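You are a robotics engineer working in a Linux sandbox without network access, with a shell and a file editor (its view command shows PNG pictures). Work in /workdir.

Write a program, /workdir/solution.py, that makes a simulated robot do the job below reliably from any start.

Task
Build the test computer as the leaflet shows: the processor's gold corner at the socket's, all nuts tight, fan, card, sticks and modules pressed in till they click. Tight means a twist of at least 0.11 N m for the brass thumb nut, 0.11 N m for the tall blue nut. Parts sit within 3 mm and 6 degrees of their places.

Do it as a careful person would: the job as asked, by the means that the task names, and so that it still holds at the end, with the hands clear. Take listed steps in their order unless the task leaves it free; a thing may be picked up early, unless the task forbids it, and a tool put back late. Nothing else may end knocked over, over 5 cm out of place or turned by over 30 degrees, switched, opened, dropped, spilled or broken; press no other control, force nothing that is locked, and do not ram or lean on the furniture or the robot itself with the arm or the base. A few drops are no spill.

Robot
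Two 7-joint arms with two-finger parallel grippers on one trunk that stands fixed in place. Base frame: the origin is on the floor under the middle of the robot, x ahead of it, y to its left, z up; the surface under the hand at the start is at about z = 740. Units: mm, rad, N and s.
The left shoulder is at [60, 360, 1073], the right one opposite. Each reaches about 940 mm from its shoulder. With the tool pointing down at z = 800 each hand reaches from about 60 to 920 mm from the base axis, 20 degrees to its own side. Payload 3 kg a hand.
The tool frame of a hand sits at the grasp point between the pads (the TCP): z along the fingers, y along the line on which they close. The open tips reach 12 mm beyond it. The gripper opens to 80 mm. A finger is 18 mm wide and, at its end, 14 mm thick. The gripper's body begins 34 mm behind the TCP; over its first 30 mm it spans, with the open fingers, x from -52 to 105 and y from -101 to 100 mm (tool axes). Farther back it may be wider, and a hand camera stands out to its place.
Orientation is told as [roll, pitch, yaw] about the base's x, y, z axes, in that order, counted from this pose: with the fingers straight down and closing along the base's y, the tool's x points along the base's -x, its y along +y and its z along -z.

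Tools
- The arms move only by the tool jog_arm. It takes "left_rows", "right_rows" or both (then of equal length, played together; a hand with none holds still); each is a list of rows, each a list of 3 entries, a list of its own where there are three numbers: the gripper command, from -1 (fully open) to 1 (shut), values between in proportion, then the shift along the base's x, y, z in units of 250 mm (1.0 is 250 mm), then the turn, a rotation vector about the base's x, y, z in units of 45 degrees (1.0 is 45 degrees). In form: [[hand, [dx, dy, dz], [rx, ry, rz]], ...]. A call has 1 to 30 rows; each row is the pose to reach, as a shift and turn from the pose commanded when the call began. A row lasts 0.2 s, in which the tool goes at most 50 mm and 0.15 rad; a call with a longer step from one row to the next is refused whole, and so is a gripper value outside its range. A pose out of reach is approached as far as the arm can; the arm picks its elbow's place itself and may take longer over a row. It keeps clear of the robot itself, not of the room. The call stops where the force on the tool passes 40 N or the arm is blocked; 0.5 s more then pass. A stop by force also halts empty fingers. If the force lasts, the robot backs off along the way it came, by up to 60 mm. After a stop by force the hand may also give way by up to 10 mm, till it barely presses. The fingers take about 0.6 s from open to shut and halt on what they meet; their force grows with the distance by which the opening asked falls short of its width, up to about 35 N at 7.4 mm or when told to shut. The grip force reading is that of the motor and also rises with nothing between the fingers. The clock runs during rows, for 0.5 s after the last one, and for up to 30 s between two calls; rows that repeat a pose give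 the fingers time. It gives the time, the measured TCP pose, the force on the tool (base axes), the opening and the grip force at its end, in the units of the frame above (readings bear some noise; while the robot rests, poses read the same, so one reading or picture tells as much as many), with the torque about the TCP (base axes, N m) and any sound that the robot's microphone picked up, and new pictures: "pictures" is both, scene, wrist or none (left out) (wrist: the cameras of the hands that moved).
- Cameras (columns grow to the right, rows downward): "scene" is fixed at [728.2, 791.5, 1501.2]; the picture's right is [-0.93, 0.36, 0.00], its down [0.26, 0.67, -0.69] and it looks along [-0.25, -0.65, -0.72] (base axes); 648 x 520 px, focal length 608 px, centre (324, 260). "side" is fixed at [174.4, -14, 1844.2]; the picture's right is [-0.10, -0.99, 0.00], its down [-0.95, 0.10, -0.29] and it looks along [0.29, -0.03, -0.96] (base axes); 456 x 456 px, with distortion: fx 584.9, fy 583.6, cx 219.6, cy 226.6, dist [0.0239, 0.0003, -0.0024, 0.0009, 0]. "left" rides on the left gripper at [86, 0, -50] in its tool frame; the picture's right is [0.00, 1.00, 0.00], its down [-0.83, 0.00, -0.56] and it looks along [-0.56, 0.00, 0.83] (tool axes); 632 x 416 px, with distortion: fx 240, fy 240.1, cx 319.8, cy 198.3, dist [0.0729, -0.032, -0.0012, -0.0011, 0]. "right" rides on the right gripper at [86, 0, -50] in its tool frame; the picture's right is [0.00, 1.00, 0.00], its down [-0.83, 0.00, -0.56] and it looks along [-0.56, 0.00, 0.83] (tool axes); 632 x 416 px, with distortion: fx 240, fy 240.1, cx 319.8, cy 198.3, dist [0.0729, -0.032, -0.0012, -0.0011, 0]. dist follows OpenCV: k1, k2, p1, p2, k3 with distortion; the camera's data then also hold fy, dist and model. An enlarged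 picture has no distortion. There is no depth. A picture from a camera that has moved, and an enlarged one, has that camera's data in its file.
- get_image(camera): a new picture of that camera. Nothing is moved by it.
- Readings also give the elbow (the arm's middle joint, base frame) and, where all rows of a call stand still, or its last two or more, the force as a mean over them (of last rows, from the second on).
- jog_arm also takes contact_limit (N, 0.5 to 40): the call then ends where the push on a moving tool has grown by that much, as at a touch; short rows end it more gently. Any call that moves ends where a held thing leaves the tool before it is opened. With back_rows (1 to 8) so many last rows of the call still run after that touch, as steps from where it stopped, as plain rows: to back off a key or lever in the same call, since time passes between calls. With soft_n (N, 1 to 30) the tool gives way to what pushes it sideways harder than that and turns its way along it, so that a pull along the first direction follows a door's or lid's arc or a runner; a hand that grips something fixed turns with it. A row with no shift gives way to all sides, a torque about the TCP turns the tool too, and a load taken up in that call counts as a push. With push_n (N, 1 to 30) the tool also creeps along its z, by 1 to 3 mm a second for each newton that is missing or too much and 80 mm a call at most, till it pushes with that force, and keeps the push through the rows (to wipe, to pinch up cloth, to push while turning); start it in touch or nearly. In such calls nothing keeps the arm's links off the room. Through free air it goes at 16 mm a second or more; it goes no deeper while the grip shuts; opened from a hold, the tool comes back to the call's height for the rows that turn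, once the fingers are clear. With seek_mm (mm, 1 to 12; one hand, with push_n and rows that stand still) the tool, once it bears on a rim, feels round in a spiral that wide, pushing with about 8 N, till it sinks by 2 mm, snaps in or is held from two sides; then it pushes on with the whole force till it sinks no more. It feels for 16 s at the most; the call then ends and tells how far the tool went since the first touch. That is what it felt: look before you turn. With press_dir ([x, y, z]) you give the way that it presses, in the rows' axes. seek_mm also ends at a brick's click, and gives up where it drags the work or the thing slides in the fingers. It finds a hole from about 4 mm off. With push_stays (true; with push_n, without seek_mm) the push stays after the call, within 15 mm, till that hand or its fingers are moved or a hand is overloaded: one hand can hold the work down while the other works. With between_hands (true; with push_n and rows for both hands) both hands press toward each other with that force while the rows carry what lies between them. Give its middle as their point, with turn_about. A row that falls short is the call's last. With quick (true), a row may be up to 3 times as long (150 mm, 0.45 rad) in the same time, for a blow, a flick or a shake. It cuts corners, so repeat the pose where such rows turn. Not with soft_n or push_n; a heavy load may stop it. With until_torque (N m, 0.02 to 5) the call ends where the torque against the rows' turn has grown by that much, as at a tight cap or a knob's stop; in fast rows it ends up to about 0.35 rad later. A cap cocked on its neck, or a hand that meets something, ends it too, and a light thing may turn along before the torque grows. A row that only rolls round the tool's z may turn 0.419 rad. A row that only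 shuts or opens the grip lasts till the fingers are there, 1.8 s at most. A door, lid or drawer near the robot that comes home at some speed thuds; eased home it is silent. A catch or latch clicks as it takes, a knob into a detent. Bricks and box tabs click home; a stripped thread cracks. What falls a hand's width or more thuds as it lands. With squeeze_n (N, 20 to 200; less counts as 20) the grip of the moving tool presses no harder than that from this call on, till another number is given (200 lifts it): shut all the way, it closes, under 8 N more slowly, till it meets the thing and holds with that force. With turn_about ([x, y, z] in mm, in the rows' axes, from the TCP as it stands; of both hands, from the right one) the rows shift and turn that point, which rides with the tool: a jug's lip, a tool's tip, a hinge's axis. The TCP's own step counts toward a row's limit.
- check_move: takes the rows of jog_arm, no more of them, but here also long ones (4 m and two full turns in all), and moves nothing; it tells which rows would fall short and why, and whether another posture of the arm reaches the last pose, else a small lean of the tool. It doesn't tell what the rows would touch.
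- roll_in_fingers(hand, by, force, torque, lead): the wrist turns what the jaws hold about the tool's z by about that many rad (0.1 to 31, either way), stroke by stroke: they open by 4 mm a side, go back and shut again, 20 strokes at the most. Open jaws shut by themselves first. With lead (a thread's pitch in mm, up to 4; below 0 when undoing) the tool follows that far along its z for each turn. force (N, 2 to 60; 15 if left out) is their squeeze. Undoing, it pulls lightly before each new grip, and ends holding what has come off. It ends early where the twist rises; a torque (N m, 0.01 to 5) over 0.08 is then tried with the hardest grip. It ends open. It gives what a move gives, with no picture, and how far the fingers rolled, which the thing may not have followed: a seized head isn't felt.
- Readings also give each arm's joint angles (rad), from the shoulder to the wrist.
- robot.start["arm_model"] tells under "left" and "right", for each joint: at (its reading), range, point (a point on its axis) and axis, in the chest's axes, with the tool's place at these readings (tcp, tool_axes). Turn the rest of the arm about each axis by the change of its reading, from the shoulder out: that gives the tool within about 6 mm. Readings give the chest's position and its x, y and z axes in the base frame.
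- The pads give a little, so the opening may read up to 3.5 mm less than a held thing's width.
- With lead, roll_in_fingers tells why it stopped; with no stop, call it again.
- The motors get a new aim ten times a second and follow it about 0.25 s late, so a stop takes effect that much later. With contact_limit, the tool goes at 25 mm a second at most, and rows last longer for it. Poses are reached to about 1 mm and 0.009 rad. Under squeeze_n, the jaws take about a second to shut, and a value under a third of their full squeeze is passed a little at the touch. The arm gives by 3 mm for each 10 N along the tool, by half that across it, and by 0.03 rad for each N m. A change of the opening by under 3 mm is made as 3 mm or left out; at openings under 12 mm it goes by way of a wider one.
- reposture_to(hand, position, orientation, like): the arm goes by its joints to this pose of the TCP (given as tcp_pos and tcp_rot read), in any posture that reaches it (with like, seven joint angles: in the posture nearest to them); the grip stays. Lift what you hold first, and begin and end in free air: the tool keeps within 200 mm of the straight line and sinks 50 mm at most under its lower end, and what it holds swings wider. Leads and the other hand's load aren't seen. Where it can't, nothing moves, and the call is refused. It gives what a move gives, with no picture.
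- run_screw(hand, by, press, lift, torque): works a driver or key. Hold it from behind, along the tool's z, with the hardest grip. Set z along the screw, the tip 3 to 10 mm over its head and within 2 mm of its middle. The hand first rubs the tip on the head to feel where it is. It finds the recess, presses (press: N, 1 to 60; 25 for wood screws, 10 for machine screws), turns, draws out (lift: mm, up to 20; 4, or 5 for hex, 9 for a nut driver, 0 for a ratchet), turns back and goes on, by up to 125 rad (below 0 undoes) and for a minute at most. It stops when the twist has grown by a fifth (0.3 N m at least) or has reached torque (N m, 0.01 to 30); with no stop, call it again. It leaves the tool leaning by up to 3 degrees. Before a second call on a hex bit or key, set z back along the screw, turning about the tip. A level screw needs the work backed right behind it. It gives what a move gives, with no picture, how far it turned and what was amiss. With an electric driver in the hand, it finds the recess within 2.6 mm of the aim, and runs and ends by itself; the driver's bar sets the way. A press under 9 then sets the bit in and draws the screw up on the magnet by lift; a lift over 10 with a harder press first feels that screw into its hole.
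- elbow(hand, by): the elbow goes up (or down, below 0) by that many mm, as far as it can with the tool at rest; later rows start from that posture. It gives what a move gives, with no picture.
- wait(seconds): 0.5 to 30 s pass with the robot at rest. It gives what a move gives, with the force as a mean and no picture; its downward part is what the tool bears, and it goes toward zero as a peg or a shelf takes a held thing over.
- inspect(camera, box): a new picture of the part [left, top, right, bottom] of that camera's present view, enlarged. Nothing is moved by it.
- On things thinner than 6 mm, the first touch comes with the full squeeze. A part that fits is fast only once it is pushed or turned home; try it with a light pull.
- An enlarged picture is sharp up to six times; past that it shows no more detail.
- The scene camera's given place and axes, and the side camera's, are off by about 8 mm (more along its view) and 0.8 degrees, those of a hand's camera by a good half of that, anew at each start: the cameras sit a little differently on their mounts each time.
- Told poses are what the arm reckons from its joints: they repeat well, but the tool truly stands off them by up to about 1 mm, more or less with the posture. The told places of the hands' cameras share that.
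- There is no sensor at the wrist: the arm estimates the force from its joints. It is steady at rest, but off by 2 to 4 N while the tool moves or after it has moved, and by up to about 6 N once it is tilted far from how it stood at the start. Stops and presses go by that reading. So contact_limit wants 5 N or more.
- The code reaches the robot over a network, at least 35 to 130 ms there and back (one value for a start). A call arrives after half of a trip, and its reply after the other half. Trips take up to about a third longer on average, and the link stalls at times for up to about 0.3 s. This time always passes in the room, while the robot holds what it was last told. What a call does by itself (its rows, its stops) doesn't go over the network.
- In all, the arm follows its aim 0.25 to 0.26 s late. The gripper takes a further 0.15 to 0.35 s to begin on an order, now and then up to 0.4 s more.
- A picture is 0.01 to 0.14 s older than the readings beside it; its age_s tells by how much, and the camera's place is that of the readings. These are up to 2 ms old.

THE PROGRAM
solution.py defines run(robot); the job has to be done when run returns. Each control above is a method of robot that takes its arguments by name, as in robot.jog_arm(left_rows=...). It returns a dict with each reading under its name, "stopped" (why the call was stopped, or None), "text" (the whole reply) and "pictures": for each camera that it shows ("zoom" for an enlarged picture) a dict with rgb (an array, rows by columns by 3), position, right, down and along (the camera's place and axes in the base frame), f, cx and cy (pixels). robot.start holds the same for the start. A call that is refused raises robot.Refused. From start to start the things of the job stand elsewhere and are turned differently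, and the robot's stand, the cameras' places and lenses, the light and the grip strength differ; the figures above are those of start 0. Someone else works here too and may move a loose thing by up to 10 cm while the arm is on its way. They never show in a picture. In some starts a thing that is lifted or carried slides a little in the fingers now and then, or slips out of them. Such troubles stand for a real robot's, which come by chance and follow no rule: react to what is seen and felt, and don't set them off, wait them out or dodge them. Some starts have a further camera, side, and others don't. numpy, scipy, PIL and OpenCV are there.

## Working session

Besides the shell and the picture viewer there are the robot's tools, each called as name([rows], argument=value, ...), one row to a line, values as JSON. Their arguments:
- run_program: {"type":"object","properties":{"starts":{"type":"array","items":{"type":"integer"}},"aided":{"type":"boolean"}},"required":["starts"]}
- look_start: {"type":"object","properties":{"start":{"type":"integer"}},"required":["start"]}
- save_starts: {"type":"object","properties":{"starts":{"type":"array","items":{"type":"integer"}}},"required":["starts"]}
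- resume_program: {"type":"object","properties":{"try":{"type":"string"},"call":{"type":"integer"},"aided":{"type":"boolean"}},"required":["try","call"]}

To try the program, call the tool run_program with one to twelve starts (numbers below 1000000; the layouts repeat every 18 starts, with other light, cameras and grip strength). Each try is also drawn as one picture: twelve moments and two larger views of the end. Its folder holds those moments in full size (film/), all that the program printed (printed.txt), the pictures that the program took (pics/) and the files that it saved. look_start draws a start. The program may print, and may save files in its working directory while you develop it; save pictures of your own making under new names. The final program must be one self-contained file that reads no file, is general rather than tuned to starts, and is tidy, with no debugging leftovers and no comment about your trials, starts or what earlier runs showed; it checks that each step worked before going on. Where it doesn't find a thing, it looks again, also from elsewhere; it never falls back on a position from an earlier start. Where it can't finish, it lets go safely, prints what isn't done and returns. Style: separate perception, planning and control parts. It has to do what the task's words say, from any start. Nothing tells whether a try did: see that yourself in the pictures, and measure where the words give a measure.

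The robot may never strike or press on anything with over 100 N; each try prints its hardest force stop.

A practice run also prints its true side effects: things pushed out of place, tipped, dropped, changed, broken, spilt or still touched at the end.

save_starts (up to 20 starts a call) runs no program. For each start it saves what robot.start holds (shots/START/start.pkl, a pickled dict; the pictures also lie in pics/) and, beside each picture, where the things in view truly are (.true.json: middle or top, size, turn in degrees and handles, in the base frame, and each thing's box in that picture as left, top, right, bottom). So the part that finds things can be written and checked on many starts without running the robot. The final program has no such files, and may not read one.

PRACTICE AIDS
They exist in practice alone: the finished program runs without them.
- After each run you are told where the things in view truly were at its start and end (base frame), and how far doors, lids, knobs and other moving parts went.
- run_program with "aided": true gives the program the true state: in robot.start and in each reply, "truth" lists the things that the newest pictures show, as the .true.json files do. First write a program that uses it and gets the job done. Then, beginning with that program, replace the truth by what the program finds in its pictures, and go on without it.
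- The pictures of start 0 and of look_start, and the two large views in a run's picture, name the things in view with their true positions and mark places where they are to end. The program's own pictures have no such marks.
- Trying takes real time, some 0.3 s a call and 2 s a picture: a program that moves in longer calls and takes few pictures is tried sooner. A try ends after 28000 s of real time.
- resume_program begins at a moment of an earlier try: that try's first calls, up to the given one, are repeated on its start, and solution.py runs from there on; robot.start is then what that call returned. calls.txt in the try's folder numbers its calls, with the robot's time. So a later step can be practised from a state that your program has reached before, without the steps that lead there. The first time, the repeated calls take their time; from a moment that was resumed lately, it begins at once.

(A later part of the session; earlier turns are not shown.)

```bash
cd /workdir; grep -n "def seek" -A30 src/50_hand*; grep -n "def press_home" -A60 src/54_handling*; grep -n "def set_upright" -A30 src/54_handling*
```

```text
94:    def seek(self, force, reach=3):
95-        """Feel round so far for a hole under what the hand holds, and push it in."""
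96-        self.jog([self.aim] * 2, push_n=force, seek_mm=reach, press_dir=self.push_way(force).tolist())
97-
98-    def press(self, force):
99-        """Bear down on what the tool touches, and ease off again."""
100-        start, way = self.aim, self.push_way(force)
101-        if not self.jog([start] * 8, push_n=force, press_dir=way.tolist())['stopped']:
102-            depth = start[2, 3] - self.position[2] + GIVE * self.reading('ft_force')[2]
103-            self.aim = shift(*depth * way) @ start
104-        self.go(*[shift(z=6) @ start] * 2, step=8)
105-        self.aim = self.pose
106-
107-    def give_in(self, unstrained):
108-        """Follow a sideways pull that has drawn the tool off this position; gives the shift."""
109-        drawn = shift(*(self.position - unstrained)[:2])
110-        if length(drawn[:2, 3]) > 1:
111-            self.go(drawn @ self.aim)
112-        return drawn
113-
114-    def take_posture(self, pose, joints):
115-        """Go to a pose by the joints, if the robot finds a way; else the arm stays as it is."""
116-        angles = Rotation.from_matrix((pose @ DOWNWARD)[:3, :3]).as_euler('xyz')
117-        with contextlib.suppress(Trouble):
118-            self.link.call('reposture_to', hand=self.side, position=pose[:3, 3].tolist(), orientation=angles.tolist(),
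119-                           like=np.asarray(joints).tolist())
120-            self.aim, self.swaying = self.pose, True
121-
122-    def set_fingers(self, opening, **options):
123-        self.opening = float(np.clip(opening, 0, OPEN))
124-        return self.jog([self.aim] * 3, **options)
340:    def press_home(self, thing):
341-        """Press a part that stands in its slot with shut fingers, till it clicks."""
342-        stance, clicks = self.planner.setting(thing).crowning(thing), self.link.clicks
343-        if stance.side is None:
344-            raise Trouble(f'no hand gets to press the {thing.kind.name}')
345-        hand, before = self.hands[stance.side], self.scene.base.pose
346-        self.planner.shunned.append(stance)
347-        self.travel(hand, shift(z=45) @ stance.tool, opening=0.0)
348-        self.check_build(hand, thing.place)
349-        tool = self.scene.base.pose @ inverse(before) @ stance.tool
350-        self.move(hand, *[shift(z=thing.place.entry + 6) @ tool] * 2, step=20)
351-        for _ in range(2):
352-            if self.link.clicks == clicks:
353-                hand.go(shift(z=-3) @ tool, step=3, contact_limit=TOUCH_N)
354-                if hand.position[2] > tool[2, 3] - 1.5:
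355-                    hand.press(PRESS_N)
356-        thing.done = self.link.clicks > clicks
357-        hand.opening = 40.0
358-        self.withdraw(hand)
359-        self.check_seated(hand, thing)
360-        if not thing.done:
361-            raise Misfit(thing, 'did not click')
362-
363-    def screw_home(self, nut):
364-        """Turn a nut that sits on its stud, stroke by stroke, till it is tight."""
365-        sweep = self.planner.setting(nut).sweep(nut)
366-        if sweep.cost == np.inf:
367-            raise Trouble(f'no hand gets to turn the {nut.kind.name}')
368-        hand = self.hands[sweep.side]
369-        outlook = shift(z=LOOK_BACK - 10) @ Turning(hand, sweep, self.scene.pose_of(nut.place), 0.0).tool(sweep.first)
370-        self.travel(hand, outlook, opening=sweep.hold.opening)
371-        self.check_build(hand, nut.place)
372-        self.check_seated(hand, nut)
373-        nut.highest = max(nut.highest, self.standing_out(nut))
374-        turning = Turning(hand, sweep, self.scene.pose_of(nut.place), self.standing_out(nut))
375-        self.move(hand, *[shift(z=22) @ turning.tool(sweep.first)] * 2)
376-        hand.go(turning.tool(sweep.first), step=5, contact_limit=10)
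377-        try:
378-            tight = turning.tighten(self.travel_left(nut))
379-        finally:
380-            hand.set_fingers(sweep.hold.opening)
381-        self.withdraw(hand)
382-        self.check_build(hand, nut.place)
383-        self.check_seated(hand, nut)
384-        if not tight or self.travel_left(nut) > 2.5:
385-            raise Trouble(f'the {nut.kind.name} is not tight')
386-        nut.pose, nut.done = self.scene.pose_of(nut.place), True
387-
388-    def standing_out(self, thing):
389-        return max(0.0, (thing.pose - self.scene.pose_of(thing.place))[2, 3])
390-
391-    def travel_left(self, nut):
392-        """How far a nut has still to go, by its height and by how far it was seen to come down."""
393-        return self.standing_out(nut) - np.clip(nut.highest - NUT_TRAVEL, 0, 2)
394-
395-
396-class Turning:
397-    """A hand at work on a nut, which is thought to stand so high above its seat."""
398-
399-    def __init__(self, hand, sweep, seat, height):
400-        self.hand, self.sweep, self.seat, self.height = hand, sweep, seat[:3, 3], height
301:    def set_upright(self, load, foot):
302-        """Take the lean out of a held part, with its foot at this point."""
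303-        pose = load.hand.pose @ load.pose
304-        upright = placed(aligning(pose[:3, 2], UP) @ pose, foot) @ inverse(load.pose)
305-        load.hand.go(upright, upright, step=1.5)
306-
307-    def straighten(self, load, place, spin):
308-        """Set a part upright that is stuck askew in its place, and press it if it has to click."""
309-        hand, clicks, goal = load.hand, self.link.clicks, self.scene.pose_of(place) @ spin
310-        if place.fixing == 'press' and length((load.origin - goal)[:2, 3]) < 4 and load.origin[2, 2] > 0.96:
311-            self.set_upright(load, goal[:3, 3])
312-            if self.link.clicks == clicks:
313-                hand.seek(PRESS_N)
314-
315-    def check_seated(self, hand, thing):
316-        """Look whether a part that was just let go is in its place; if not, it counts as lost."""
317-        place = thing.place
318-        for second_look in (False, True):
319-            if second_look:
320-                self.check_build(hand, place)
321-            merit, pose = measure_seated(hand, self.scene, thing, place.entry + 4)
322-            if thing.done or (merit > STILL_THERE and self.scene.sits(place, pose)):
323-                thing.done = thing.done or not place.fixing
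324-                level = self.scene.pose_of(place)[2, 3]
325-                thing.pose = at_height(pose, level) if thing.done and place is not BOARD_PLACE else pose
326-                return
327-        self.scene.lose(thing)
328-        raise Trouble(f'the {thing.kind.name} is not in its place')
329-
330-    # Making fast
331-
```

```bash
cd /workdir; echo '{}' > dev/cfg.json; dev/build.sh; python3 dev/lint.py; cp solution.py dev/solution_050.py; rm -rf /tmp/src_p9; cp -r src /tmp/src_p9; wc solution.py; grep -n -i "truth\|open(\|pickle\|debug" solution.py | head; sed -n 1,40p solution.py; cat src/60_job.py
```

```text
UNUSED def run 2996
UNUSED arg edges_from eye
SIGNATURE .update 2044
  3009  18171 152302 solution.py
1155:        """Whether a pose has a part lie partly inside a fixture, so that in truth it must lean on that."""
"""Builds the test computer of the leaflet with two arms and their hand cameras.

The file has these parts, each using only the ones before it:
geometry, the shapes of things, perception, planning, control and the job's steps.
Lengths are in mm and angles in degrees unless a name says otherwise.
"""
import contextlib
import copy
import functools
import itertools
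from collections import namedtuple

import cv2
import numpy as np
from scipy.spatial.transform import Rotation


class Trouble(Exception):
    """A step did not work and cannot be mended where it was noticed."""


class Misfit(Trouble):
    """A part was brought to its place but does not go home there."""

    def __init__(self, thing, fault):
        super().__init__(f'the {thing.kind.name} {fault}')
        self.thing = thing


class BuildMoved(Trouble):
    """The frame, with all that is on it, is not where it was last seen."""


# ---------------------------------------------------------------------------
# Geometry
# ---------------------------------------------------------------------------

UP = np.array([0.0, 0.0, 1.0])
STAR = np.vstack([np.eye(3), -np.eye(3)])
DOWNWARD = np.diag([-1.0, 1.0, -1.0, 1.0])
# ---------------------------------------------------------------------------
# The job
# ---------------------------------------------------------------------------

# Where the cameras look when they search the bench, about the tray's middle.
SEARCH_TARGETS = [(-40, -60), (-40, 200), (-60, 430), (-60, 680), (130, 690)]
# For one search after another: the hand's yaw, a sideways shift of the targets and the camera's distance.
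SEARCH_STYLES = [(0, 0, 350), (-60, 60, 290), (60, -60, 290), (0, 110, 250)]
TRAY_OUTLOOKS = [tool_pose((540, -300, 1060), 0, 22), tool_pose((600, -220, 1080), 0, 15),
                 tool_pose((500, -380, 1040), 30, 22)]
MOST_TROUBLES, MOST_MOVES = 12, 50


def calibrate(hand):
    """Calibrate a hand's camera, against one background after another till that succeeds."""
    for x in (560, 470, 520):
        hand.go(tool_pose((x, 300 * hand.arm.sign, 970), 0, 15))
        if hand.calibrate() > FOUND:
            return
    raise Trouble(f'the {hand.side} camera does not make out the fingers')


def get_ready(hands):
    """Calibrate both cameras and find the tray and the leaflet; gives the scene."""
    for hand in hands.values():
        calibrate(hand)
    hand = hands['right']
    for outlook in TRAY_OUTLOOKS:
        hand.go(outlook)
        tray = find_tray(hand.view(), hand.view)
        if tray is not None:
            return Scene(tray, measure_leaflet(hand, tray))
    raise Trouble('the parts tray is not to be seen')


class Job:
    """Takes the leaflet's steps in their order."""

    def __init__(self, link, hands, scene):
        self.scene, self.hands = scene, hands
        self.handling = Handling(link, hands, scene)
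        self.planner = self.handling.planner
        self.search_styles = itertools.cycle(SEARCH_STYLES)
        self.under_board = False

    def open_places(self, places):
        return [place for place in places if not (self.scene.at(place) and self.scene.at(place).done)]

    def build(self):
        self.search()
        if not (self.scene.of(FRAME) or self.search(FRAME) or self.search(FRAME)):
            raise Trouble('the frame is not to be seen')
        for places in STEPS:
            self.take_step(places)

    def take_step(self, places):
        troubles, unmended = 0, None
        for _ in range(MOST_MOVES):
            try:
                trouble, unmended = unmended, None
                if trouble:
                    self.recover(trouble)
                if not self.open_places(places):
                    return
                self.advance(self.open_places(places))
            except Trouble as trouble:
                troubles, unmended = troubles + 1, trouble
                print(f'Trouble: {trouble}.')
                if troubles >= MOST_TROUBLES:
                    break
        raise Trouble(f'the {places[0].kind.name} does not get to its place')

    def advance(self, places):
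        """Do the next thing that these places need."""
        kind = places[0].kind
        seated = next(filter(None, map(self.scene.at, places)), None)
        doubtful = next((thing for thing in self.scene.loose(kind) if thing.doubtful and kind is not BOARD), None)
        if self.scene.leads:
            self.follow(self.scene.leads.pop())
        elif seated:
            self.handling.make_fast(seated)
        elif doubtful:
            self.settle_doubt(doubtful, places)
        elif self.scene.loose(kind):
            self.handling.carry_out(self.next_transfer(places))
        else:
            self.find(kind)

    def settle_doubt(self, thing, places):
        """Examine a part; it may turn out to be gone, or to sit in one of these places."""
        if self.handling.examine(thing):
            thing.place = next((place for place in places if self.scene.sits(place, thing.pose)), None)
        else:
            self.scene.things.remove(thing)

    def next_transfer(self, places):
        transfer = next((transfer for transfer in self.planner.transfers(places) if transfer.thing), None)
        if transfer is None:
            self.planner.shunned.clear()
            for thing in self.scene.loose(places[0].kind):
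                self.scene.lose(thing)
            raise Trouble(f'no {places[0].kind.name} can be brought to its place')
        return transfer

    def search(self, kind=None):
        """Look the bench over, each time from other places, till one more part of a kind is found."""
        yaw, offset, distance = next(self.search_styles)
        known, traces = len(self.scene.of(kind)), []
        for x, y in SEARCH_TARGETS[::-1 if self.planner.busy_side == 'left' else 1]:
            view = self.handling.look_around(
                self.handling.look_at(carry(self.scene.tray, (x, y + offset, 0)), distance, yaw=yaw))
            if len(self.scene.of(kind)) > known:
                return True
            traces += self.scene.traces(view, kind)[:1] if kind else []
        return self.track_down(kind, traces)

    def track_down(self, kind, traces):
        """Examine spots that show a kind's colours, till one turns out to be such a part."""
        tried = []
        for spot in traces if kind not in (FRAME, BOARD) else ():
            if len(tried) < 3 and all(length(spot - other) > 15 + kind.radius / 2 for other in tried):
                tried.append(spot)
                thing = Thing(kind, shift(*spot - kind.middle))
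                if self.handling.examine(thing):
                    self.scene.things.append(thing)
                    return True
        return False

    def find(self, kind):
        """Look for a part that has not been seen: by turns under the loose mainboard and all over the bench."""
        self.under_board = not self.under_board
        for board in self.scene.loose(BOARD) if self.under_board else ():
            covered = self.scene.covered(board.pose)
            transfer = self.planner.uncovering(board) if len(covered) else NO_TRANSFER
            if transfer.thing:
                self.scene.expect(kind, covered.mean(0))
                return self.handling.carry_out(transfer)
        if not self.search(kind):
            raise Trouble(f'no {kind.name} is to be seen')

    def follow(self, lead):
        """Look for a missing part about a spot, from several sides."""
        spot, traces = np.r_[lead.spot[:2], self.scene.support(lead.spot, lead.kind)], []
        for yaw in (0, -70, 70):
            if len(self.scene.of(lead.kind)) < lead.count:
                hand = self.handling.look_at(spot, 270, yaw=yaw)
                for view in self.handling.look_around(hand), hand.view(spot + 60 * STAR):
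                    traces += self.scene.traces(view, lead.kind)[:2]
        if len(self.scene.of(lead.kind)) < lead.count:
            self.track_down(lead.kind, sorted(traces, key=lambda trace: length(trace - spot)))

    def recover(self, trouble):
        """Get the hand clear of the work, and draw the lesson from a trouble."""
        hand = self.hands[self.planner.busy_side]
        if hand.position[2] < TABLE + 150:
            hand.go(shift(z=45) @ hand.aim, step=10, contact_limit=15)
        if isinstance(trouble, BuildMoved):
            find_build(self.handling.look_at(self.scene.base.middle, 330), self.scene)
        if isinstance(trouble, Misfit):
            self.start_over(trouble.thing)

    def start_over(self, thing):
        """A part that fails to go home is examined; the second time it is taken anew, a keyed one turned round."""
        thing.misfits += 1
        thing.place, thing.doubtful = None, thing.misfits % 2 == 1
        if thing.kind in KEYED and not thing.doubtful:
            thing.pose = thing.pose @ turn(z=180)

    def finish(self):
        for hand in self.hands.values():
            self.handling.follow_route(hand, REST_POSES[hand.side])


def run(robot):
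    link = Link(robot)
    hands = {side: Hand(link, side) for side in ('left', 'right')}
    undone = [place for places in STEPS for place in places]
    try:
        job = Job(link, hands, get_ready(hands))
        try:
            job.build()
        finally:
            undone = job.open_places(undone)
            job.finish()
    except Trouble as trouble:
        print(f'Stopped: {trouble}.')
    print('Not done: ' + ', '.join(place.kind.name for place in undone) if undone else 'The computer is built.')
```

run_program(starts=[267,268,269,270,271,272,273,274,275,276,277,278])

```text
start 267: the program ran to its end; ended at 1757 s after 934 calls; force stops 0; side effects: none; picture: runs/050_start267/film.png
truly, at the start (base frame, mm): small mainboard middle [536.0, 302.0, 768.0], turned -101.0 degrees; orange board spacer middle [552.0, 213.0, 747.0], turned -83.0 degrees; orange board spacer middle [752.0, 157.0, 747.0], turned 110.0 degrees; orange board spacer middle [705.0, 130.0, 747.0], turned 149.0 degrees; small processor middle [623.0, -210.0, 757.0], turned -90.0 degrees; heat sink middle [510.0, -349.0, 755.0], turned 92.0 degrees; brass thumb nut middle [558.0, -40.0, 747.0], turned 71.0 degrees; brass thumb nut middle [631.0, 136.0, 747.0], turned 21.0 degrees; brass thumb nut middle [492.0, 57.0, 747.0], turned 66.0 degrees; brass thumb nut middle [510.0, 1.0, 747.0], turned 180.0 degrees; tall blue nut middle [555.0, 29.0, 755.0], turned -61.0 degrees; tall blue nut middle [498.0, -76.0, 749.0], turned -1.0 degrees; white sink fan middle [604.0, -310.0, 752.0], turned 51.0 degrees; blue memory stick middle [767.0, -335.0, 762.0], turned -90.0 degrees; blue memory stick middle [725.0, -335.0, 762.0], turned -90.0 degrees;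 green network card middle [725.0, -202.0, 776.0], turned -90.0 degrees
truly, at the end (base frame, mm): small mainboard middle [674.0, -21.0, 797.0], turned -89.0 degrees; orange board spacer middle [599.0, -118.0, 775.0], turned 22.0 degrees; orange board spacer middle [748.0, 76.0, 775.0], turned 126.0 degrees; orange board spacer middle [750.0, -116.0, 775.0], turned 84.0 degrees; small processor middle [674.0, -39.0, 790.0], turned -89.0 degrees; heat sink middle [675.0, -40.0, 808.0], turned 91.0 degrees; brass thumb nut middle [599.0, -118.0, 791.0], turned 115.0 degrees; brass thumb nut middle [748.0, 76.0, 791.0], turned 29.0 degrees; brass thumb nut middle [751.0, -116.0, 791.0], turned 10.0 degrees; brass thumb nut middle [596.0, 74.0, 791.0], turned -140.0 degrees; tall blue nut middle [674.0, 11.0, 817.0], turned -43.0 degrees; tall blue nut middle [675.0, -89.0, 817.0], turned -88.0 degrees; white sink fan middle [675.0, -40.0, 827.0], turned 91.0 degrees; blue memory stick middle [628.0, -40.0, 803.0], turned -89.0 degrees; blue memory stick middle [720.0, -39.0, 803.0], turned -89.0 degrees; green network card middle [673.0, 53.0, 817.0], turned -89.0 degrees
Trouble: the spacer is not where it was.
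The computer is built.

start 268: the program ran to its end; ended at 1643 s after 856 calls; force stops 0; side effects: none; picture: runs/050_start268/film.png
truly, at the start (base frame, mm): small mainboard middle [541.0, 478.0, 765.0], turned -44.0 degrees; orange board spacer middle [447.0, 398.0, 747.0], turned 107.0 degrees; orange board spacer middle [417.0, 127.0, 747.0], turned -61.0 degrees; orange board spacer middle [680.0, 253.0, 747.0], turned 24.0 degrees; orange board spacer middle [560.0, 178.0, 747.0], turned -10.0 degrees; small processor middle [523.0, -160.0, 757.0], turned -90.0 degrees; heat sink middle [444.0, -196.0, 755.0], turned -84.0 degrees; brass thumb nut middle [502.0, 179.0, 747.0], turned -34.0 degrees; brass thumb nut middle [456.0, 75.0, 747.0], turned -94.0 degrees; brass thumb nut middle [398.0, 39.0, 747.0], turned -110.0 degrees; brass thumb nut middle [407.0, -15.0, 747.0], turned -102.0 degrees; tall blue nut middle [392.0, -78.0, 749.0], turned 131.0 degrees; tall blue nut middle [456.0, -86.0, 749.0], turned 151.0 degrees; white sink fan middle [525.0, -265.0, 752.0], turned -95.0 degrees; blue memory stick middle [667.0, -285.0, 762.0], turned -90.0 degrees; blue memory stick middle [625.0, -285.0, 762.0], turned -90.0 degrees
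truly, at the end (base frame, mm): small mainboard middle [568.0, 35.0, 797.0], turned -90.0 degrees; orange board spacer middle [493.0, 130.0, 775.0], turned -43.0 degrees; orange board spacer middle [645.0, 130.0, 775.0], turned -31.0 degrees; orange board spacer middle [493.0, -62.0, 775.0], turned 10.0 degrees; orange board spacer middle [645.0, -61.0, 775.0], turned 82.0 degrees; small processor middle [568.0, 17.0, 790.0], turned -90.0 degrees; heat sink middle [568.0, 17.0, 808.0], turned -90.0 degrees; brass thumb nut middle [645.0, -61.0, 791.0], turned -29.0 degrees; brass thumb nut middle [492.0, 130.0, 791.0], turned 174.0 degrees; brass thumb nut middle [493.0, -62.0, 791.0], turned 163.0 degrees; brass thumb nut middle [644.0, 131.0, 791.0], turned -40.0 degrees; tall blue nut middle [568.0, -33.0, 817.0], turned 10.0 degrees; tall blue nut middle [568.0, 67.0, 817.0], turned 24.0 degrees; white sink fan middle [568.0, 17.0, 827.0], turned 0.0 degrees; blue memory stick middle [614.0, 17.0, 803.0], turned -90.0 degrees; blue memory stick middle [522.0, 17.0, 803.0], turned -90.0 degrees
The computer is built.

start 269: the program ran to its end; ended at 1690 s after 873 calls; force stops 0; side effects: none; picture: runs/050_start269/film.png
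truly, at the start (base frame, mm): small mainboard middle [617.0, 428.0, 768.0], turned 145.0 degrees; orange board spacer middle [642.0, 190.0, 747.0], turned -166.0 degrees; orange board spacer middle [476.0, 325.0, 747.0], turned 133.0 degrees; orange board spacer middle [552.0, 347.0, 747.0], turned 119.0 degrees; orange board spacer middle [559.0, 169.0, 747.0], turned -64.0 degrees; small processor middle [623.0, -160.0, 757.0], turned -90.0 degrees; heat sink middle [521.0, -254.0, 755.0], turned 100.0 degrees; brass thumb nut middle [499.0, 208.0, 747.0], turned 101.0 degrees; brass thumb nut middle [490.0, 87.0, 747.0], turned 169.0 degrees; brass thumb nut middle [495.0, -54.0, 747.0], turned -23.0 degrees; brass thumb nut middle [554.0, 93.0, 747.0], turned -55.0 degrees; tall blue nut middle [547.0, -29.0, 749.0], turned 113.0 degrees; tall blue nut middle [496.0, -149.0, 749.0], turned -131.0 degrees; white sink fan middle [612.0, -265.0, 752.0], turned -87.0 degrees; blue memory stick middle [767.0, -285.0, 762.0], turned -90.0 degrees; blue memory stick middle [725.0, -285.0, 762.0], turned -90.0 degrees
truly, at the end (base frame, mm): small mainboard middle [674.0, 32.0, 797.0], turned -90.0 degrees; orange board spacer middle [750.0, 127.0, 775.0], turned -152.0 degrees; orange board spacer middle [597.0, -65.0, 775.0], turned 58.0 degrees; orange board spacer middle [599.0, 127.0, 775.0], turned 150.0 degrees; orange board spacer middle [749.0, -66.0, 775.0], turned -169.0 degrees; small processor middle [674.0, 13.0, 790.0], turned -90.0 degrees; heat sink middle [674.0, 14.0, 808.0], turned 89.0 degrees; brass thumb nut middle [598.0, 128.0, 791.0], turned 36.0 degrees; brass thumb nut middle [749.0, -65.0, 791.0], turned 86.0 degrees; brass thumb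 nut middle [750.0, 127.0, 791.0], turned 16.0 degrees; brass thumb nut middle [597.0, -64.0, 791.0], turned -166.0 degrees; tall blue nut middle [674.0, 64.0, 817.0], turned 0.0 degrees; tall blue nut middle [674.0, -36.0, 817.0], turned -81.0 degrees; white sink fan middle [674.0, 14.0, 827.0], turned -1.0 degrees; blue memory stick middle [628.0, 14.0, 803.0], turned -90.0 degrees; blue memory stick middle [720.0, 14.0, 803.0], turned -90.0 degrees
The computer is built.

start 270: the program ran to its end; ended at 1587 s after 868 calls; force stops 1, the hardest at 40 N; side effects: none; picture: runs/050_start270/film.png
truly, at the start (base frame, mm): small mainboard middle [594.0, 414.0, 769.0], turned 40.0 degrees; orange board spacer middle [519.0, 255.0, 747.0], turned 14.0 degrees; orange board spacer middle [687.0, 189.0, 747.0], turned -91.0 degrees; orange board spacer middle [483.0, 198.0, 747.0], turned 45.0 degrees; small processor middle [573.0, -160.0, 757.0], turned -90.0 degrees; heat sink middle [474.0, -277.0, 755.0], turned -102.0 degrees; brass thumb nut middle [549.0, 182.0, 747.0], turned 173.0 degrees; brass thumb nut middle [439.0, 43.0, 747.0], turned -76.0 degrees; brass thumb nut middle [458.0, 104.0, 747.0], turned 125.0 degrees; brass thumb nut middle [499.0, 10.0, 747.0], turned 23.0 degrees; tall blue nut middle [430.0, -81.0, 749.0], turned -16.0 degrees; tall blue nut middle [448.0, -34.0, 749.0], turned -148.0 degrees; white sink fan middle [564.0, -283.0, 752.0], turned 117.0 degrees; blue memory stick middle [717.0, -285.0, 762.0], turned -90.0 degrees; blue memory stick middle [675.0, -285.0, 762.0], turned -90.0 degrees; green network card middle [675.0, -152.0, 776.0], turned -90.0 degrees
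truly, at the end (base frame, mm): small mainboard middle [624.0, 30.0, 797.0], turned -91.0 degrees; orange board spacer middle [701.0, 125.0, 775.0], turned 21.0 degrees; orange board spacer middle [549.0, 127.0, 775.0], turned -161.0 degrees; orange board spacer middle [698.0, -67.0, 775.0], turned -63.0 degrees; orange board spacer middle [547.0, -65.0, 775.0], turned 18.0 degrees; small processor middle [624.0, 12.0, 790.0], turned -91.0 degrees; heat sink middle [624.0, 12.0, 808.0], turned -91.0 degrees; brass thumb nut middle [549.0, 127.0, 791.0], turned 151.0 degrees; brass thumb nut middle [698.0, -67.0, 791.0], turned -171.0 degrees; brass thumb nut middle [546.0, -65.0, 791.0], turned 24.0 degrees; brass thumb nut middle [701.0, 125.0, 791.0], turned -50.0 degrees; tall blue nut middle [623.0, -38.0, 817.0], turned -85.0 degrees; tall blue nut middle [625.0, 62.0, 817.0], turned 20.0 degrees; white sink fan middle [624.0, 12.0, 827.0], turned 179.0 degrees; blue memory stick middle [578.0, 13.0, 803.0], turned -91.0 degrees; blue memory stick middle [670.0, 11.0, 803.0], turned -91.0 degrees
Trouble: the fingers did not get the brass nut.
The computer is built.

start 271: the program ran to its end; ended at 1521 s after 830 calls; force stops 0; side effects: none; picture: runs/050_start271/film.png
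truly, at the start (base frame, mm): small mainboard middle [542.0, 294.0, 772.0], turned 114.0 degrees; orange board spacer middle [570.0, 160.0, 747.0], turned 84.0 degrees; orange board spacer middle [439.0, 121.0, 747.0], turned 81.0 degrees; small processor middle [573.0, -210.0, 757.0], turned -90.0 degrees; heat sink middle [548.0, -500.0, 755.0], turned 69.0 degrees; brass thumb nut middle [447.0, 271.0, 747.0], turned 149.0 degrees; brass thumb nut middle [469.0, 164.0, 747.0], turned -169.0 degrees; brass thumb nut middle [464.0, 20.0, 747.0], turned 5.0 degrees; brass thumb nut middle [506.0, 41.0, 747.0], turned -32.0 degrees; tall blue nut middle [466.0, -63.0, 755.0], turned -110.0 degrees; tall blue nut middle [462.0, -150.0, 749.0], turned 85.0 degrees; white sink fan middle [573.0, -296.0, 752.0], turned -81.0 degrees; blue memory stick middle [717.0, -335.0, 762.0], turned -90.0 degrees; blue memory stick middle [675.0, -335.0, 762.0], turned -90.0 degrees; green network card middle [675.0, -202.0, 776.0], turned -90.0 degrees; yellow power module middle [623.0, -370.0, 764.0], turned -90.0 degrees
truly, at the end (base frame, mm): small mainboard middle [622.0, -18.0, 797.0], turned -90.0 degrees; orange board spacer middle [699.0, 78.0, 775.0], turned 24.0 degrees; orange board spacer middle [547.0, -114.0, 775.0], turned 127.0 degrees; orange board spacer middle [697.0, -114.0, 775.0], turned 5.0 degrees; small processor middle [622.0, -37.0, 790.0], turned -90.0 degrees; heat sink middle [622.0, -37.0, 808.0], turned -90.0 degrees; brass thumb nut middle [546.0, -114.0, 791.0], turned 58.0 degrees; brass thumb nut middle [546.0, 78.0, 791.0], turned 136.0 degrees; brass thumb nut middle [698.0, 78.0, 791.0], turned -47.0 degrees; brass thumb nut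 middle [698.0, -114.0, 791.0], turned -8.0 degrees; tall blue nut middle [623.0, 14.0, 817.0], turned -118.0 degrees; tall blue nut middle [622.0, -86.0, 817.0], turned 39.0 degrees; white sink fan middle [622.0, -37.0, 827.0], turned 0.0 degrees; blue memory stick middle [576.0, -36.0, 803.0], turned -90.0 degrees; blue memory stick middle [668.0, -36.0, 803.0], turned -90.0 degrees; green network card middle [623.0, 56.0, 817.0], turned -90.0 degrees
The computer is built.

start 272: the program ran to its end; ended at 1228 s after 615 calls; force stops 0; side effects: none; picture: runs/050_start272/film.png
truly, at the start (base frame, mm): small mainboard middle [699.0, 326.0, 770.0], turned -81.0 degrees; orange board spacer middle [495.0, 168.0, 747.0], turned -155.0 degrees; orange board spacer middle [468.0, 384.0, 747.0], turned 166.0 degrees; orange board spacer middle [430.0, 31.0, 747.0], turned 138.0 degrees; orange board spacer middle [515.0, 222.0, 747.0], turned -162.0 degrees; small processor middle [574.0, -211.0, 757.0], turned -85.0 degrees; heat sink middle [464.0, -296.0, 755.0], turned 179.0 degrees; brass thumb nut middle [559.0, 161.0, 747.0], turned -106.0 degrees; brass thumb nut middle [485.0, 51.0, 747.0], turned -118.0 degrees; brass thumb nut middle [428.0, -22.0, 747.0], turned -108.0 degrees; brass thumb nut middle [484.0, 102.0, 747.0], turned -95.0 degrees; tall blue nut middle [499.0, -122.0, 749.0], turned -102.0 degrees; tall blue nut middle [482.0, -179.0, 749.0], turned 131.0 degrees; white sink fan middle [571.0, -314.0, 752.0], turned -86.0 degrees; blue memory stick middle [717.0, -335.0, 762.0], turned -90.0 degrees; blue memory stick middle [675.0, -335.0, 762.0], turned -90.0 degrees
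truly, at the end (base frame, mm): small mainboard middle [623.0, -19.0, 797.0], turned -90.0 degrees; orange board spacer middle [699.0, -116.0, 775.0], turned 115.0 degrees; orange board spacer middle [547.0, -114.0, 775.0], turned 73.0 degrees; orange board spacer middle [699.0, 77.0, 775.0], turned -148.0 degrees; orange board spacer middle [548.0, 78.0, 775.0], turned 167.0 degrees; small processor middle [623.0, -37.0, 790.0], turned -91.0 degrees; heat sink middle [623.0, -38.0, 808.0], turned -91.0 degrees; brass thumb nut middle [547.0, -115.0, 791.0], turned -138.0 degrees; brass thumb nut middle [699.0, -116.0, 791.0], turned 78.0 degrees; brass thumb nut middle [700.0, 76.0, 791.0], turned -125.0 degrees; brass thumb nut middle [548.0, 77.0, 791.0], turned -172.0 degrees; tall blue nut middle [623.0, 13.0, 821.0], turned 142.0 degrees; tall blue nut middle [650.0, 14.0, 799.0], turned -44.0 degrees; white sink fan middle [571.0, -314.0, 752.0], turned -86.0 degrees; blue memory stick middle [717.0, -335.0, 762.0], turned -90.0 degrees; blue memory stick middle [675.0, -335.0, 762.0], turned -90.0 degrees
Trouble: the brass nut slipped out of the fingers.
Trouble: the blue nut is not in its place.
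Trouble: no hand gets to turn the blue nut.
Trouble: no hand gets to turn the blue nut.
Trouble: no hand gets to turn the blue nut.
Trouble: no hand gets to turn the blue nut.
Trouble: no hand gets to turn the blue nut.
Trouble: no hand gets to turn the blue nut.
Trouble: no hand gets to turn the blue nut.
Trouble: no hand gets to turn the blue nut.
Trouble: no hand gets to turn the blue nut.
Trouble: no hand gets to turn the blue nut.
Trouble: no hand gets to turn the blue nut.
Stopped: the blue nut does not get to its place.
Not done: blue nut, blue nut, fan, memory stick, memory stick, network card, red module, purple module, yellow module

start 273: the program ran to its end; ended at 1605 s after 870 calls; force stops 0; side effects: none; picture: runs/050_start273/film.png
truly, at the start (base frame, mm): small mainboard middle [484.0, 242.0, 771.0], turned -10.0 degrees; orange board spacer middle [677.0, 195.0, 747.0], turned 171.0 degrees; orange board spacer middle [553.0, 365.0, 747.0], turned -87.0 degrees; orange board spacer middle [407.0, 341.0, 747.0], turned -119.0 degrees; small processor middle [523.0, -210.0, 757.0], turned -90.0 degrees; heat sink middle [417.0, -283.0, 755.0], turned -41.0 degrees; brass thumb nut middle [443.0, 108.0, 747.0], turned -78.0 degrees; brass thumb nut middle [457.0, 69.0, 747.0], turned -96.0 degrees; brass thumb nut middle [409.0, 60.0, 747.0], turned -56.0 degrees; brass thumb nut middle [455.0, -9.0, 747.0], turned 113.0 degrees; tall blue nut middle [448.0, -56.0, 755.0], turned -68.0 degrees; tall blue nut middle [422.0, -146.0, 749.0], turned 171.0 degrees; white sink fan middle [520.0, -300.0, 752.0], turned -90.0 degrees; blue memory stick middle [667.0, -335.0, 762.0], turned -90.0 degrees; blue memory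 stick middle [625.0, -335.0, 762.0], turned -90.0 degrees; green network card middle [625.0, -202.0, 776.0], turned -90.0 degrees
truly, at the end (base frame, mm): small mainboard middle [574.0, -17.0, 797.0], turned -91.0 degrees; orange board spacer middle [651.0, 78.0, 775.0], turned 123.0 degrees; orange board spacer middle [648.0, -114.0, 775.0], turned -43.0 degrees; orange board spacer middle [498.0, 80.0, 775.0], turned 147.0 degrees; orange board spacer middle [497.0, -112.0, 775.0], turned 165.0 degrees; small processor middle [573.0, -35.0, 790.0], turned -91.0 degrees; heat sink middle [574.0, -36.0, 808.0], turned 90.0 degrees; brass thumb nut middle [651.0, 78.0, 791.0], turned -178.0 degrees; brass thumb nut middle [499.0, 79.0, 791.0], turned 145.0 degrees; brass thumb nut middle [648.0, -114.0, 791.0], turned 156.0 degrees; brass thumb nut middle [496.0, -113.0, 791.0], turned 116.0 degrees; tall blue nut middle [574.0, 15.0, 817.0], turned -157.0 degrees; tall blue nut middle [573.0, -85.0, 817.0], turned 9.0 degrees; white sink fan middle [574.0, -36.0, 827.0], turned 0.0 degrees; blue memory stick middle [619.0, -36.0, 803.0], turned -91.0 degrees; blue memory stick middle [527.0, -34.0, 803.0], turned -91.0 degrees
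The computer is built.

start 274: the program ran to its end; ended at 2099 s after 1176 calls; force stops 0; side effects: none; picture: runs/050_start274/film.png
truly, at the start (base frame, mm): small mainboard middle [658.0, 381.0, 772.0], turned 160.0 degrees; orange board spacer middle [674.0, 184.0, 747.0], turned 101.0 degrees; orange board spacer middle [560.0, 169.0, 747.0], turned 20.0 degrees; orange board spacer middle [482.0, 265.0, 747.0], turned -75.0 degrees; orange board spacer middle [807.0, 385.0, 747.0], turned -117.0 degrees; small processor middle [623.0, -160.0, 757.0], turned -90.0 degrees; heat sink middle [513.0, -330.0, 755.0], turned 109.0 degrees; brass thumb nut middle [601.0, 200.0, 747.0], turned -174.0 degrees; brass thumb nut middle [511.0, 39.0, 747.0], turned -104.0 degrees; brass thumb nut middle [499.0, 175.0, 747.0], turned -56.0 degrees; brass thumb nut middle [560.0, 98.0, 747.0], turned -101.0 degrees; tall blue nut middle [466.0, 41.0, 749.0], turned 121.0 degrees; tall blue nut middle [524.0, -103.0, 749.0], turned -9.0 degrees; white sink fan middle [622.0, -226.0, 752.0], turned -98.0 degrees; blue memory stick middle [767.0, -285.0, 762.0], turned -90.0 degrees; blue memory stick middle [725.0, -285.0, 762.0], turned -90.0 degrees
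truly, at the end (base frame, mm): small mainboard middle [675.0, 32.0, 797.0], turned -90.0 degrees; orange board spacer middle [750.0, 129.0, 775.0], turned 147.0 degrees; orange board spacer middle [598.0, 127.0, 775.0], turned -54.0 degrees; orange board spacer middle [599.0, -65.0, 775.0], turned -109.0 degrees; orange board spacer middle [752.0, -64.0, 775.0], turned -154.0 degrees; small processor middle [675.0, 14.0, 790.0], turned -90.0 degrees; heat sink middle [675.0, 14.0, 808.0], turned 90.0 degrees; brass thumb nut middle [598.0, 127.0, 791.0], turned -50.0 degrees; brass thumb nut middle [750.0, 128.0, 791.0], turned -108.0 degrees; brass thumb nut middle [600.0, -65.0, 791.0], turned -136.0 degrees; brass thumb nut middle [752.0, -64.0, 791.0], turned -78.0 degrees; tall blue nut middle [676.0, -36.0, 817.0], turned 58.0 degrees; tall blue nut middle [675.0, 64.0, 817.0], turned 37.0 degrees; white sink fan middle [675.0, 14.0, 827.0], turned 0.0 degrees; blue memory stick middle [630.0, 14.0, 803.0], turned -90.0 degrees; blue memory stick middle [722.0, 15.0, 803.0], turned -90.0 degrees
Trouble: the fingers did not get the spacer.
Trouble: no spacer is to be seen.
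Trouble: the brass nut slipped out of the fingers.
Trouble: the build is not where it was.
Trouble: the build is not where it was.
Trouble: the brass nut slipped out of the fingers.
Trouble: the network card is not in its place.
The computer is built.

start 275: the program ran to its end; ended at 1658 s after 849 calls; force stops 0; side effects: none; picture: runs/050_start275/film.png
truly, at the start (base frame, mm): small mainboard middle [582.0, 303.0, 768.0], turned -161.0 degrees; orange board spacer middle [637.0, 204.0, 747.0], turned -93.0 degrees; orange board spacer middle [557.0, 412.0, 747.0], turned -145.0 degrees; orange board spacer middle [524.0, 385.0, 747.0], turned 165.0 degrees; orange board spacer middle [610.0, 451.0, 747.0], turned -9.0 degrees; small processor middle [623.0, -160.0, 757.0], turned -90.0 degrees; heat sink middle [510.0, -237.0, 755.0], turned 11.0 degrees; brass thumb nut middle [471.0, 164.0, 747.0], turned 177.0 degrees; brass thumb nut middle [466.0, 128.0, 747.0], turned -54.0 degrees; brass thumb nut middle [519.0, 82.0, 747.0], turned 77.0 degrees; brass thumb nut middle [535.0, 15.0, 747.0], turned -90.0 degrees; tall blue nut middle [502.0, -46.0, 749.0], turned 39.0 degrees; tall blue nut middle [510.0, -99.0, 749.0], turned 34.0 degrees; white sink fan middle [620.0, -250.0, 752.0], turned -90.0 degrees; blue memory stick middle [767.0, -285.0, 762.0], turned -90.0 degrees; blue memory stick middle [725.0, -285.0, 762.0], turned -90.0 degrees
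truly, at the end (base frame, mm): small mainboard middle [675.0, 32.0, 797.0], turned -91.0 degrees; orange board spacer middle [752.0, 127.0, 775.0], turned -50.0 degrees; orange board spacer middle [597.0, -63.0, 775.0], turned -176.0 degrees; orange board spacer middle [600.0, 129.0, 775.0], turned 150.0 degrees; orange board spacer middle [749.0, -65.0, 775.0], turned 51.0 degrees; small processor middle [674.0, 14.0, 790.0], turned -91.0 degrees; heat sink middle [675.0, 14.0, 808.0], turned 89.0 degrees; brass thumb nut middle [600.0, 129.0, 791.0], turned 137.0 degrees; brass thumb nut middle [597.0, -63.0, 791.0], turned -106.0 degrees; brass thumb nut middle [749.0, -65.0, 791.0], turned -61.0 degrees; brass thumb nut middle [752.0, 127.0, 791.0], turned -6.0 degrees; tall blue nut middle [675.0, 64.0, 817.0], turned 22.0 degrees; tall blue nut middle [674.0, -36.0, 817.0], turned 20.0 degrees; white sink fan middle [675.0, 14.0, 827.0], turned 0.0 degrees; blue memory stick middle [628.0, 15.0, 803.0], turned -91.0 degrees; blue memory stick middle [720.0, 13.0, 803.0], turned -91.0 degrees
The computer is built.

start 276: the program ran to its end; ended at 2282 s after 1180 calls; force stops 0; side effects: none; picture: runs/050_start276/film.png
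truly, at the start (base frame, mm): small mainboard middle [454.0, 246.0, 765.0], turned 89.0 degrees; orange board spacer middle [568.0, 76.0, 747.0], turned 127.0 degrees; orange board spacer middle [404.0, 114.0, 747.0], turned 77.0 degrees; orange board spacer middle [669.0, 200.0, 747.0], turned -137.0 degrees; orange board spacer middle [383.0, 6.0, 747.0], turned -43.0 degrees; small processor middle [523.0, -260.0, 757.0], turned -90.0 degrees; heat sink middle [408.0, -328.0, 755.0], turned 125.0 degrees; brass thumb nut middle [504.0, 94.0, 747.0], turned 163.0 degrees; brass thumb nut middle [457.0, 48.0, 747.0], turned -26.0 degrees; brass thumb nut middle [446.0, -36.0, 747.0], turned -86.0 degrees; brass thumb nut middle [415.0, 43.0, 747.0], turned -1.0 degrees; tall blue nut middle [451.0, -181.0, 749.0], turned -45.0 degrees; tall blue nut middle [365.0, -121.0, 749.0], turned 76.0 degrees; white sink fan middle [524.0, -376.0, 752.0], turned -93.0 degrees; blue memory stick middle [667.0, -385.0, 762.0], turned -90.0 degrees; blue memory stick middle [625.0, -385.0, 762.0], turned -90.0 degrees
truly, at the end (base frame, mm): small mainboard middle [576.0, -70.0, 797.0], turned -90.0 degrees; orange board spacer middle [651.0, -167.0, 775.0], turned 82.0 degrees; orange board spacer middle [500.0, 26.0, 775.0], turned 67.0 degrees; orange board spacer middle [653.0, 25.0, 775.0], turned -121.0 degrees; orange board spacer middle [499.0, -166.0, 775.0], turned -59.0 degrees; small processor middle [576.0, -89.0, 790.0], turned -90.0 degrees; heat sink middle [577.0, -88.0, 808.0], turned -91.0 degrees; brass thumb nut middle [652.0, 25.0, 791.0], turned 129.0 degrees; brass thumb nut middle [500.0, 26.0, 791.0], turned -99.0 degrees; brass thumb nut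 middle [499.0, -166.0, 791.0], turned -35.0 degrees; brass thumb nut middle [651.0, -167.0, 791.0], turned -25.0 degrees; tall blue nut middle [576.0, -138.0, 817.0], turned -97.0 degrees; tall blue nut middle [576.0, -38.0, 817.0], turned 18.0 degrees; white sink fan middle [577.0, -88.0, 827.0], turned -90.0 degrees; blue memory stick middle [622.0, -89.0, 803.0], turned -90.0 degrees; blue memory stick middle [530.0, -88.0, 803.0], turned -90.0 degrees
Trouble: the network card slipped out of the fingers.
Trouble: no network card is to be seen.
Trouble: no network card is to be seen.
Trouble: no network card is to be seen.
Trouble: no network card is to be seen.
Trouble: no network card is to be seen.
Trouble: no network card is to be seen.
Trouble: no network card is to be seen.
Trouble: no network card is to be seen.
Trouble: no network card is to be seen.
Trouble: no network card is to be seen.
Trouble: no network card is to be seen.
Stopped: the network card does not get to its place.
Not done: network card, red module, purple module, yellow module

start 277: the program ran to its end; ended at 1770 s after 944 calls; force stops 0; side effects: none; picture: runs/050_start277/film.png
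truly, at the start (base frame, mm): small mainboard middle [517.0, 312.0, 768.0], turned -110.0 degrees; orange board spacer middle [399.0, 89.0, 747.0], turned -153.0 degrees; orange board spacer middle [693.0, 225.0, 747.0], turned -109.0 degrees; orange board spacer middle [546.0, 96.0, 747.0], turned -30.0 degrees; small processor middle [528.0, -259.0, 757.0], turned -84.0 degrees; heat sink middle [411.0, -292.0, 755.0], turned -85.0 degrees; brass thumb nut middle [389.0, -23.0, 747.0], turned 42.0 degrees; brass thumb nut middle [392.0, 23.0, 747.0], turned -103.0 degrees; brass thumb nut middle [449.0, 27.0, 747.0], turned -25.0 degrees; brass thumb nut middle [417.0, -87.0, 747.0], turned -72.0 degrees; tall blue nut middle [462.0, -149.0, 749.0], turned 35.0 degrees; tall blue nut middle [404.0, -156.0, 749.0], turned 90.0 degrees; white sink fan middle [495.0, -368.0, 752.0], turned 77.0 degrees; blue memory stick middle [667.0, -385.0, 762.0], turned -90.0 degrees; blue memory stick middle [625.0, -385.0, 762.0], turned -90.0 degrees; green network card middle [625.0, -252.0, 776.0], turned -90.0 degrees
truly, at the end (base frame, mm): small mainboard middle [571.0, -68.0, 797.0], turned -91.0 degrees; orange board spacer middle [497.0, 28.0, 775.0], turned -141.0 degrees; orange board spacer middle [648.0, 26.0, 775.0], turned 175.0 degrees; orange board spacer middle [495.0, -164.0, 775.0], turned 159.0 degrees; orange board spacer middle [647.0, -165.0, 775.0], turned -89.0 degrees; small processor middle [570.0, -86.0, 790.0], turned -91.0 degrees; heat sink middle [571.0, -87.0, 808.0], turned -91.0 degrees; brass thumb nut middle [495.0, -164.0, 791.0], turned 32.0 degrees; brass thumb nut middle [496.0, 28.0, 791.0], turned -156.0 degrees; brass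 thumb nut middle [647.0, -165.0, 791.0], turned -155.0 degrees; brass thumb nut middle [648.0, 27.0, 791.0], turned 5.0 degrees; tall blue nut middle [571.0, -36.0, 817.0], turned 21.0 degrees; tall blue nut middle [570.0, -136.0, 817.0], turned 8.0 degrees; white sink fan middle [571.0, -87.0, 827.0], turned 179.0 degrees; blue memory stick middle [617.0, -87.0, 803.0], turned -91.0 degrees; blue memory stick middle [525.0, -86.0, 803.0], turned -91.0 degrees
Trouble: the build is not where it was.
Trouble: the spacer is not where it was.
Trouble: the yellow module is not in its place.
The computer is built.

start 278: the program ran to its end; ended at 1551 s after 852 calls; force stops 0; side effects: none; picture: runs/050_start278/film.png
truly, at the start (base frame, mm): small mainboard middle [738.0, 298.0, 772.0], turned 93.0 degrees; orange board spacer middle [593.0, 97.0, 747.0], turned 107.0 degrees; orange board spacer middle [541.0, 351.0, 747.0], turned -45.0 degrees; orange board spacer middle [549.0, -62.0, 747.0], turned 50.0 degrees; small processor middle [674.0, -213.0, 757.0], turned -89.0 degrees; heat sink middle [574.0, -272.0, 755.0], turned 89.0 degrees; brass thumb nut middle [567.0, 227.0, 747.0], turned 164.0 degrees; brass thumb nut middle [524.0, 73.0, 747.0], turned -57.0 degrees; brass thumb nut middle [582.0, -121.0, 747.0], turned -98.0 degrees; brass thumb nut middle [599.0, -71.0, 747.0], turned 38.0 degrees; tall blue nut middle [538.0, -131.0, 749.0], turned -118.0 degrees; tall blue nut middle [598.0, -181.0, 749.0], turned 18.0 degrees; white sink fan middle [665.0, -310.0, 752.0], turned -88.0 degrees; blue memory stick middle [817.0, -335.0, 762.0], turned -90.0 degrees; blue memory stick middle [775.0, -335.0, 762.0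], turned -90.0 degrees; green network card middle [775.0, -202.0, 776.0], turned -90.0 degrees
truly, at the end (base frame, mm): small mainboard middle [726.0, -22.0, 797.0], turned -90.0 degrees; orange board spacer middle [648.0, -118.0, 775.0], turned 40.0 degrees; orange board spacer middle [800.0, -118.0, 775.0], turned 0.0 degrees; orange board spacer middle [650.0, 75.0, 775.0], turned -90.0 degrees; orange board spacer middle [802.0, 74.0, 775.0], turned 140.0 degrees; small processor middle [725.0, -40.0, 790.0], turned -91.0 degrees; heat sink middle [726.0, -41.0, 808.0], turned 90.0 degrees; brass thumb nut middle [649.0, -117.0, 791.0], turned 105.0 degrees; brass thumb nut middle [801.0, -118.0, 791.0], turned -157.0 degrees; brass thumb nut middle [650.0, 75.0, 791.0], turned -76.0 degrees; brass thumb nut middle [802.0, 74.0, 791.0], turned -3.0 degrees; tall blue nut middle [725.0, -90.0, 817.0], turned 180.0 degrees; tall blue nut middle [726.0, 10.0, 817.0], turned 49.0 degrees; white sink fan middle [726.0, -41.0, 827.0], turned 0.0 degrees; blue memory stick middle [680.0, -40.0, 803.0], turned -90.0 degrees; blue memory stick middle [772.0, -40.0, 803.0], turned -90.0 degrees
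The computer is built.
```

```bash
cd /workdir; ls runs/050_start272 runs/050_start276; ls runs/050_start272/film runs/050_start276/film; ls runs/050_start272/pics | tail -30; tail -40 runs/050_start272/calls.txt | cut -c1-220
```

```text
runs/050_start272:
calls.txt
film
film.png
pics
printed.txt
solution.py

runs/050_start276:
calls.txt
film
film.png
pics
printed.txt
solution.py
runs/050_start272/film:
00_0s.png
01_34s.png
02_67s.png
03_133s.png
04_207s.png
05_293s.png
06_415s.png
07_575s.png
08_795s.png
09_935s.png
10_1097s.png
11_1228s.png

runs/050_start276/film:
00_0s.png
01_46s.png
02_116s.png
03_196s.png
04_340s.png
05_526s.png
06_813s.png
07_1008s.png
08_1249s.png
09_1539s.png
10_1894s.png
11_2282s.png
615_zoom.json
615_zoom.png
619_zoom.json
619_zoom.png
623_zoom.json
623_zoom.png
629_zoom.json
629_zoom.png
633_zoom.json
633_zoom.png
639_zoom.json
639_zoom.png
642_zoom.json
642_zoom.png
647_zoom.json
647_zoom.png
651_zoom.json
651_zoom.png
652_zoom.json
652_zoom.png
653_zoom.json
653_zoom.png
660_zoom.json
660_zoom.png
661_zoom.json
661_zoom.png
662_zoom.json
662_zoom.png
668_zoom.json
668_zoom.png
576 1162.4 s jog_arm
577 1163.6 s wait
578 1163.8 s inspect
579 1165.2 s jog_arm
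580 1166.8 s jog_arm
581 1168.3 s jog_arm
582 1170.2 s jog_arm
583 1171.4 s wait
584 1171.5 s inspect
585 1177.7 s jog_arm
586 1179.0 s wait
587 1179.1 s inspect
588 1180.4 s jog_arm
589 1182.7 s jog_arm
590 1184.3 s jog_arm
591 1185.6 s wait
592 1185.7 s inspect
593 1187.2 s jog_arm
594 1192.0 s jog_arm
595 1193.3 s wait
596 1193.5 s inspect
597 1193.8 s inspect
598 1194.1 s inspect
599 1195.4 s jog_arm
600 1196.6 s jog_arm
601 1203.3 s jog_arm
602 1204.6 s jog_arm
603 1206.1 s jog_arm
604 1207.3 s wait
605 1207.4 s inspect
606 1207.7 s inspect
607 1208.0 s inspect
608 1209.4 s jog_arm
609 1211.3 s jog_arm
610 1212.8 s jog_arm
611 1214.7 s jog_arm
612 1215.9 s wait
613 1216.0 s inspect
614 1227.1 s jog_arm
615 1228.0 s jog_arm
```

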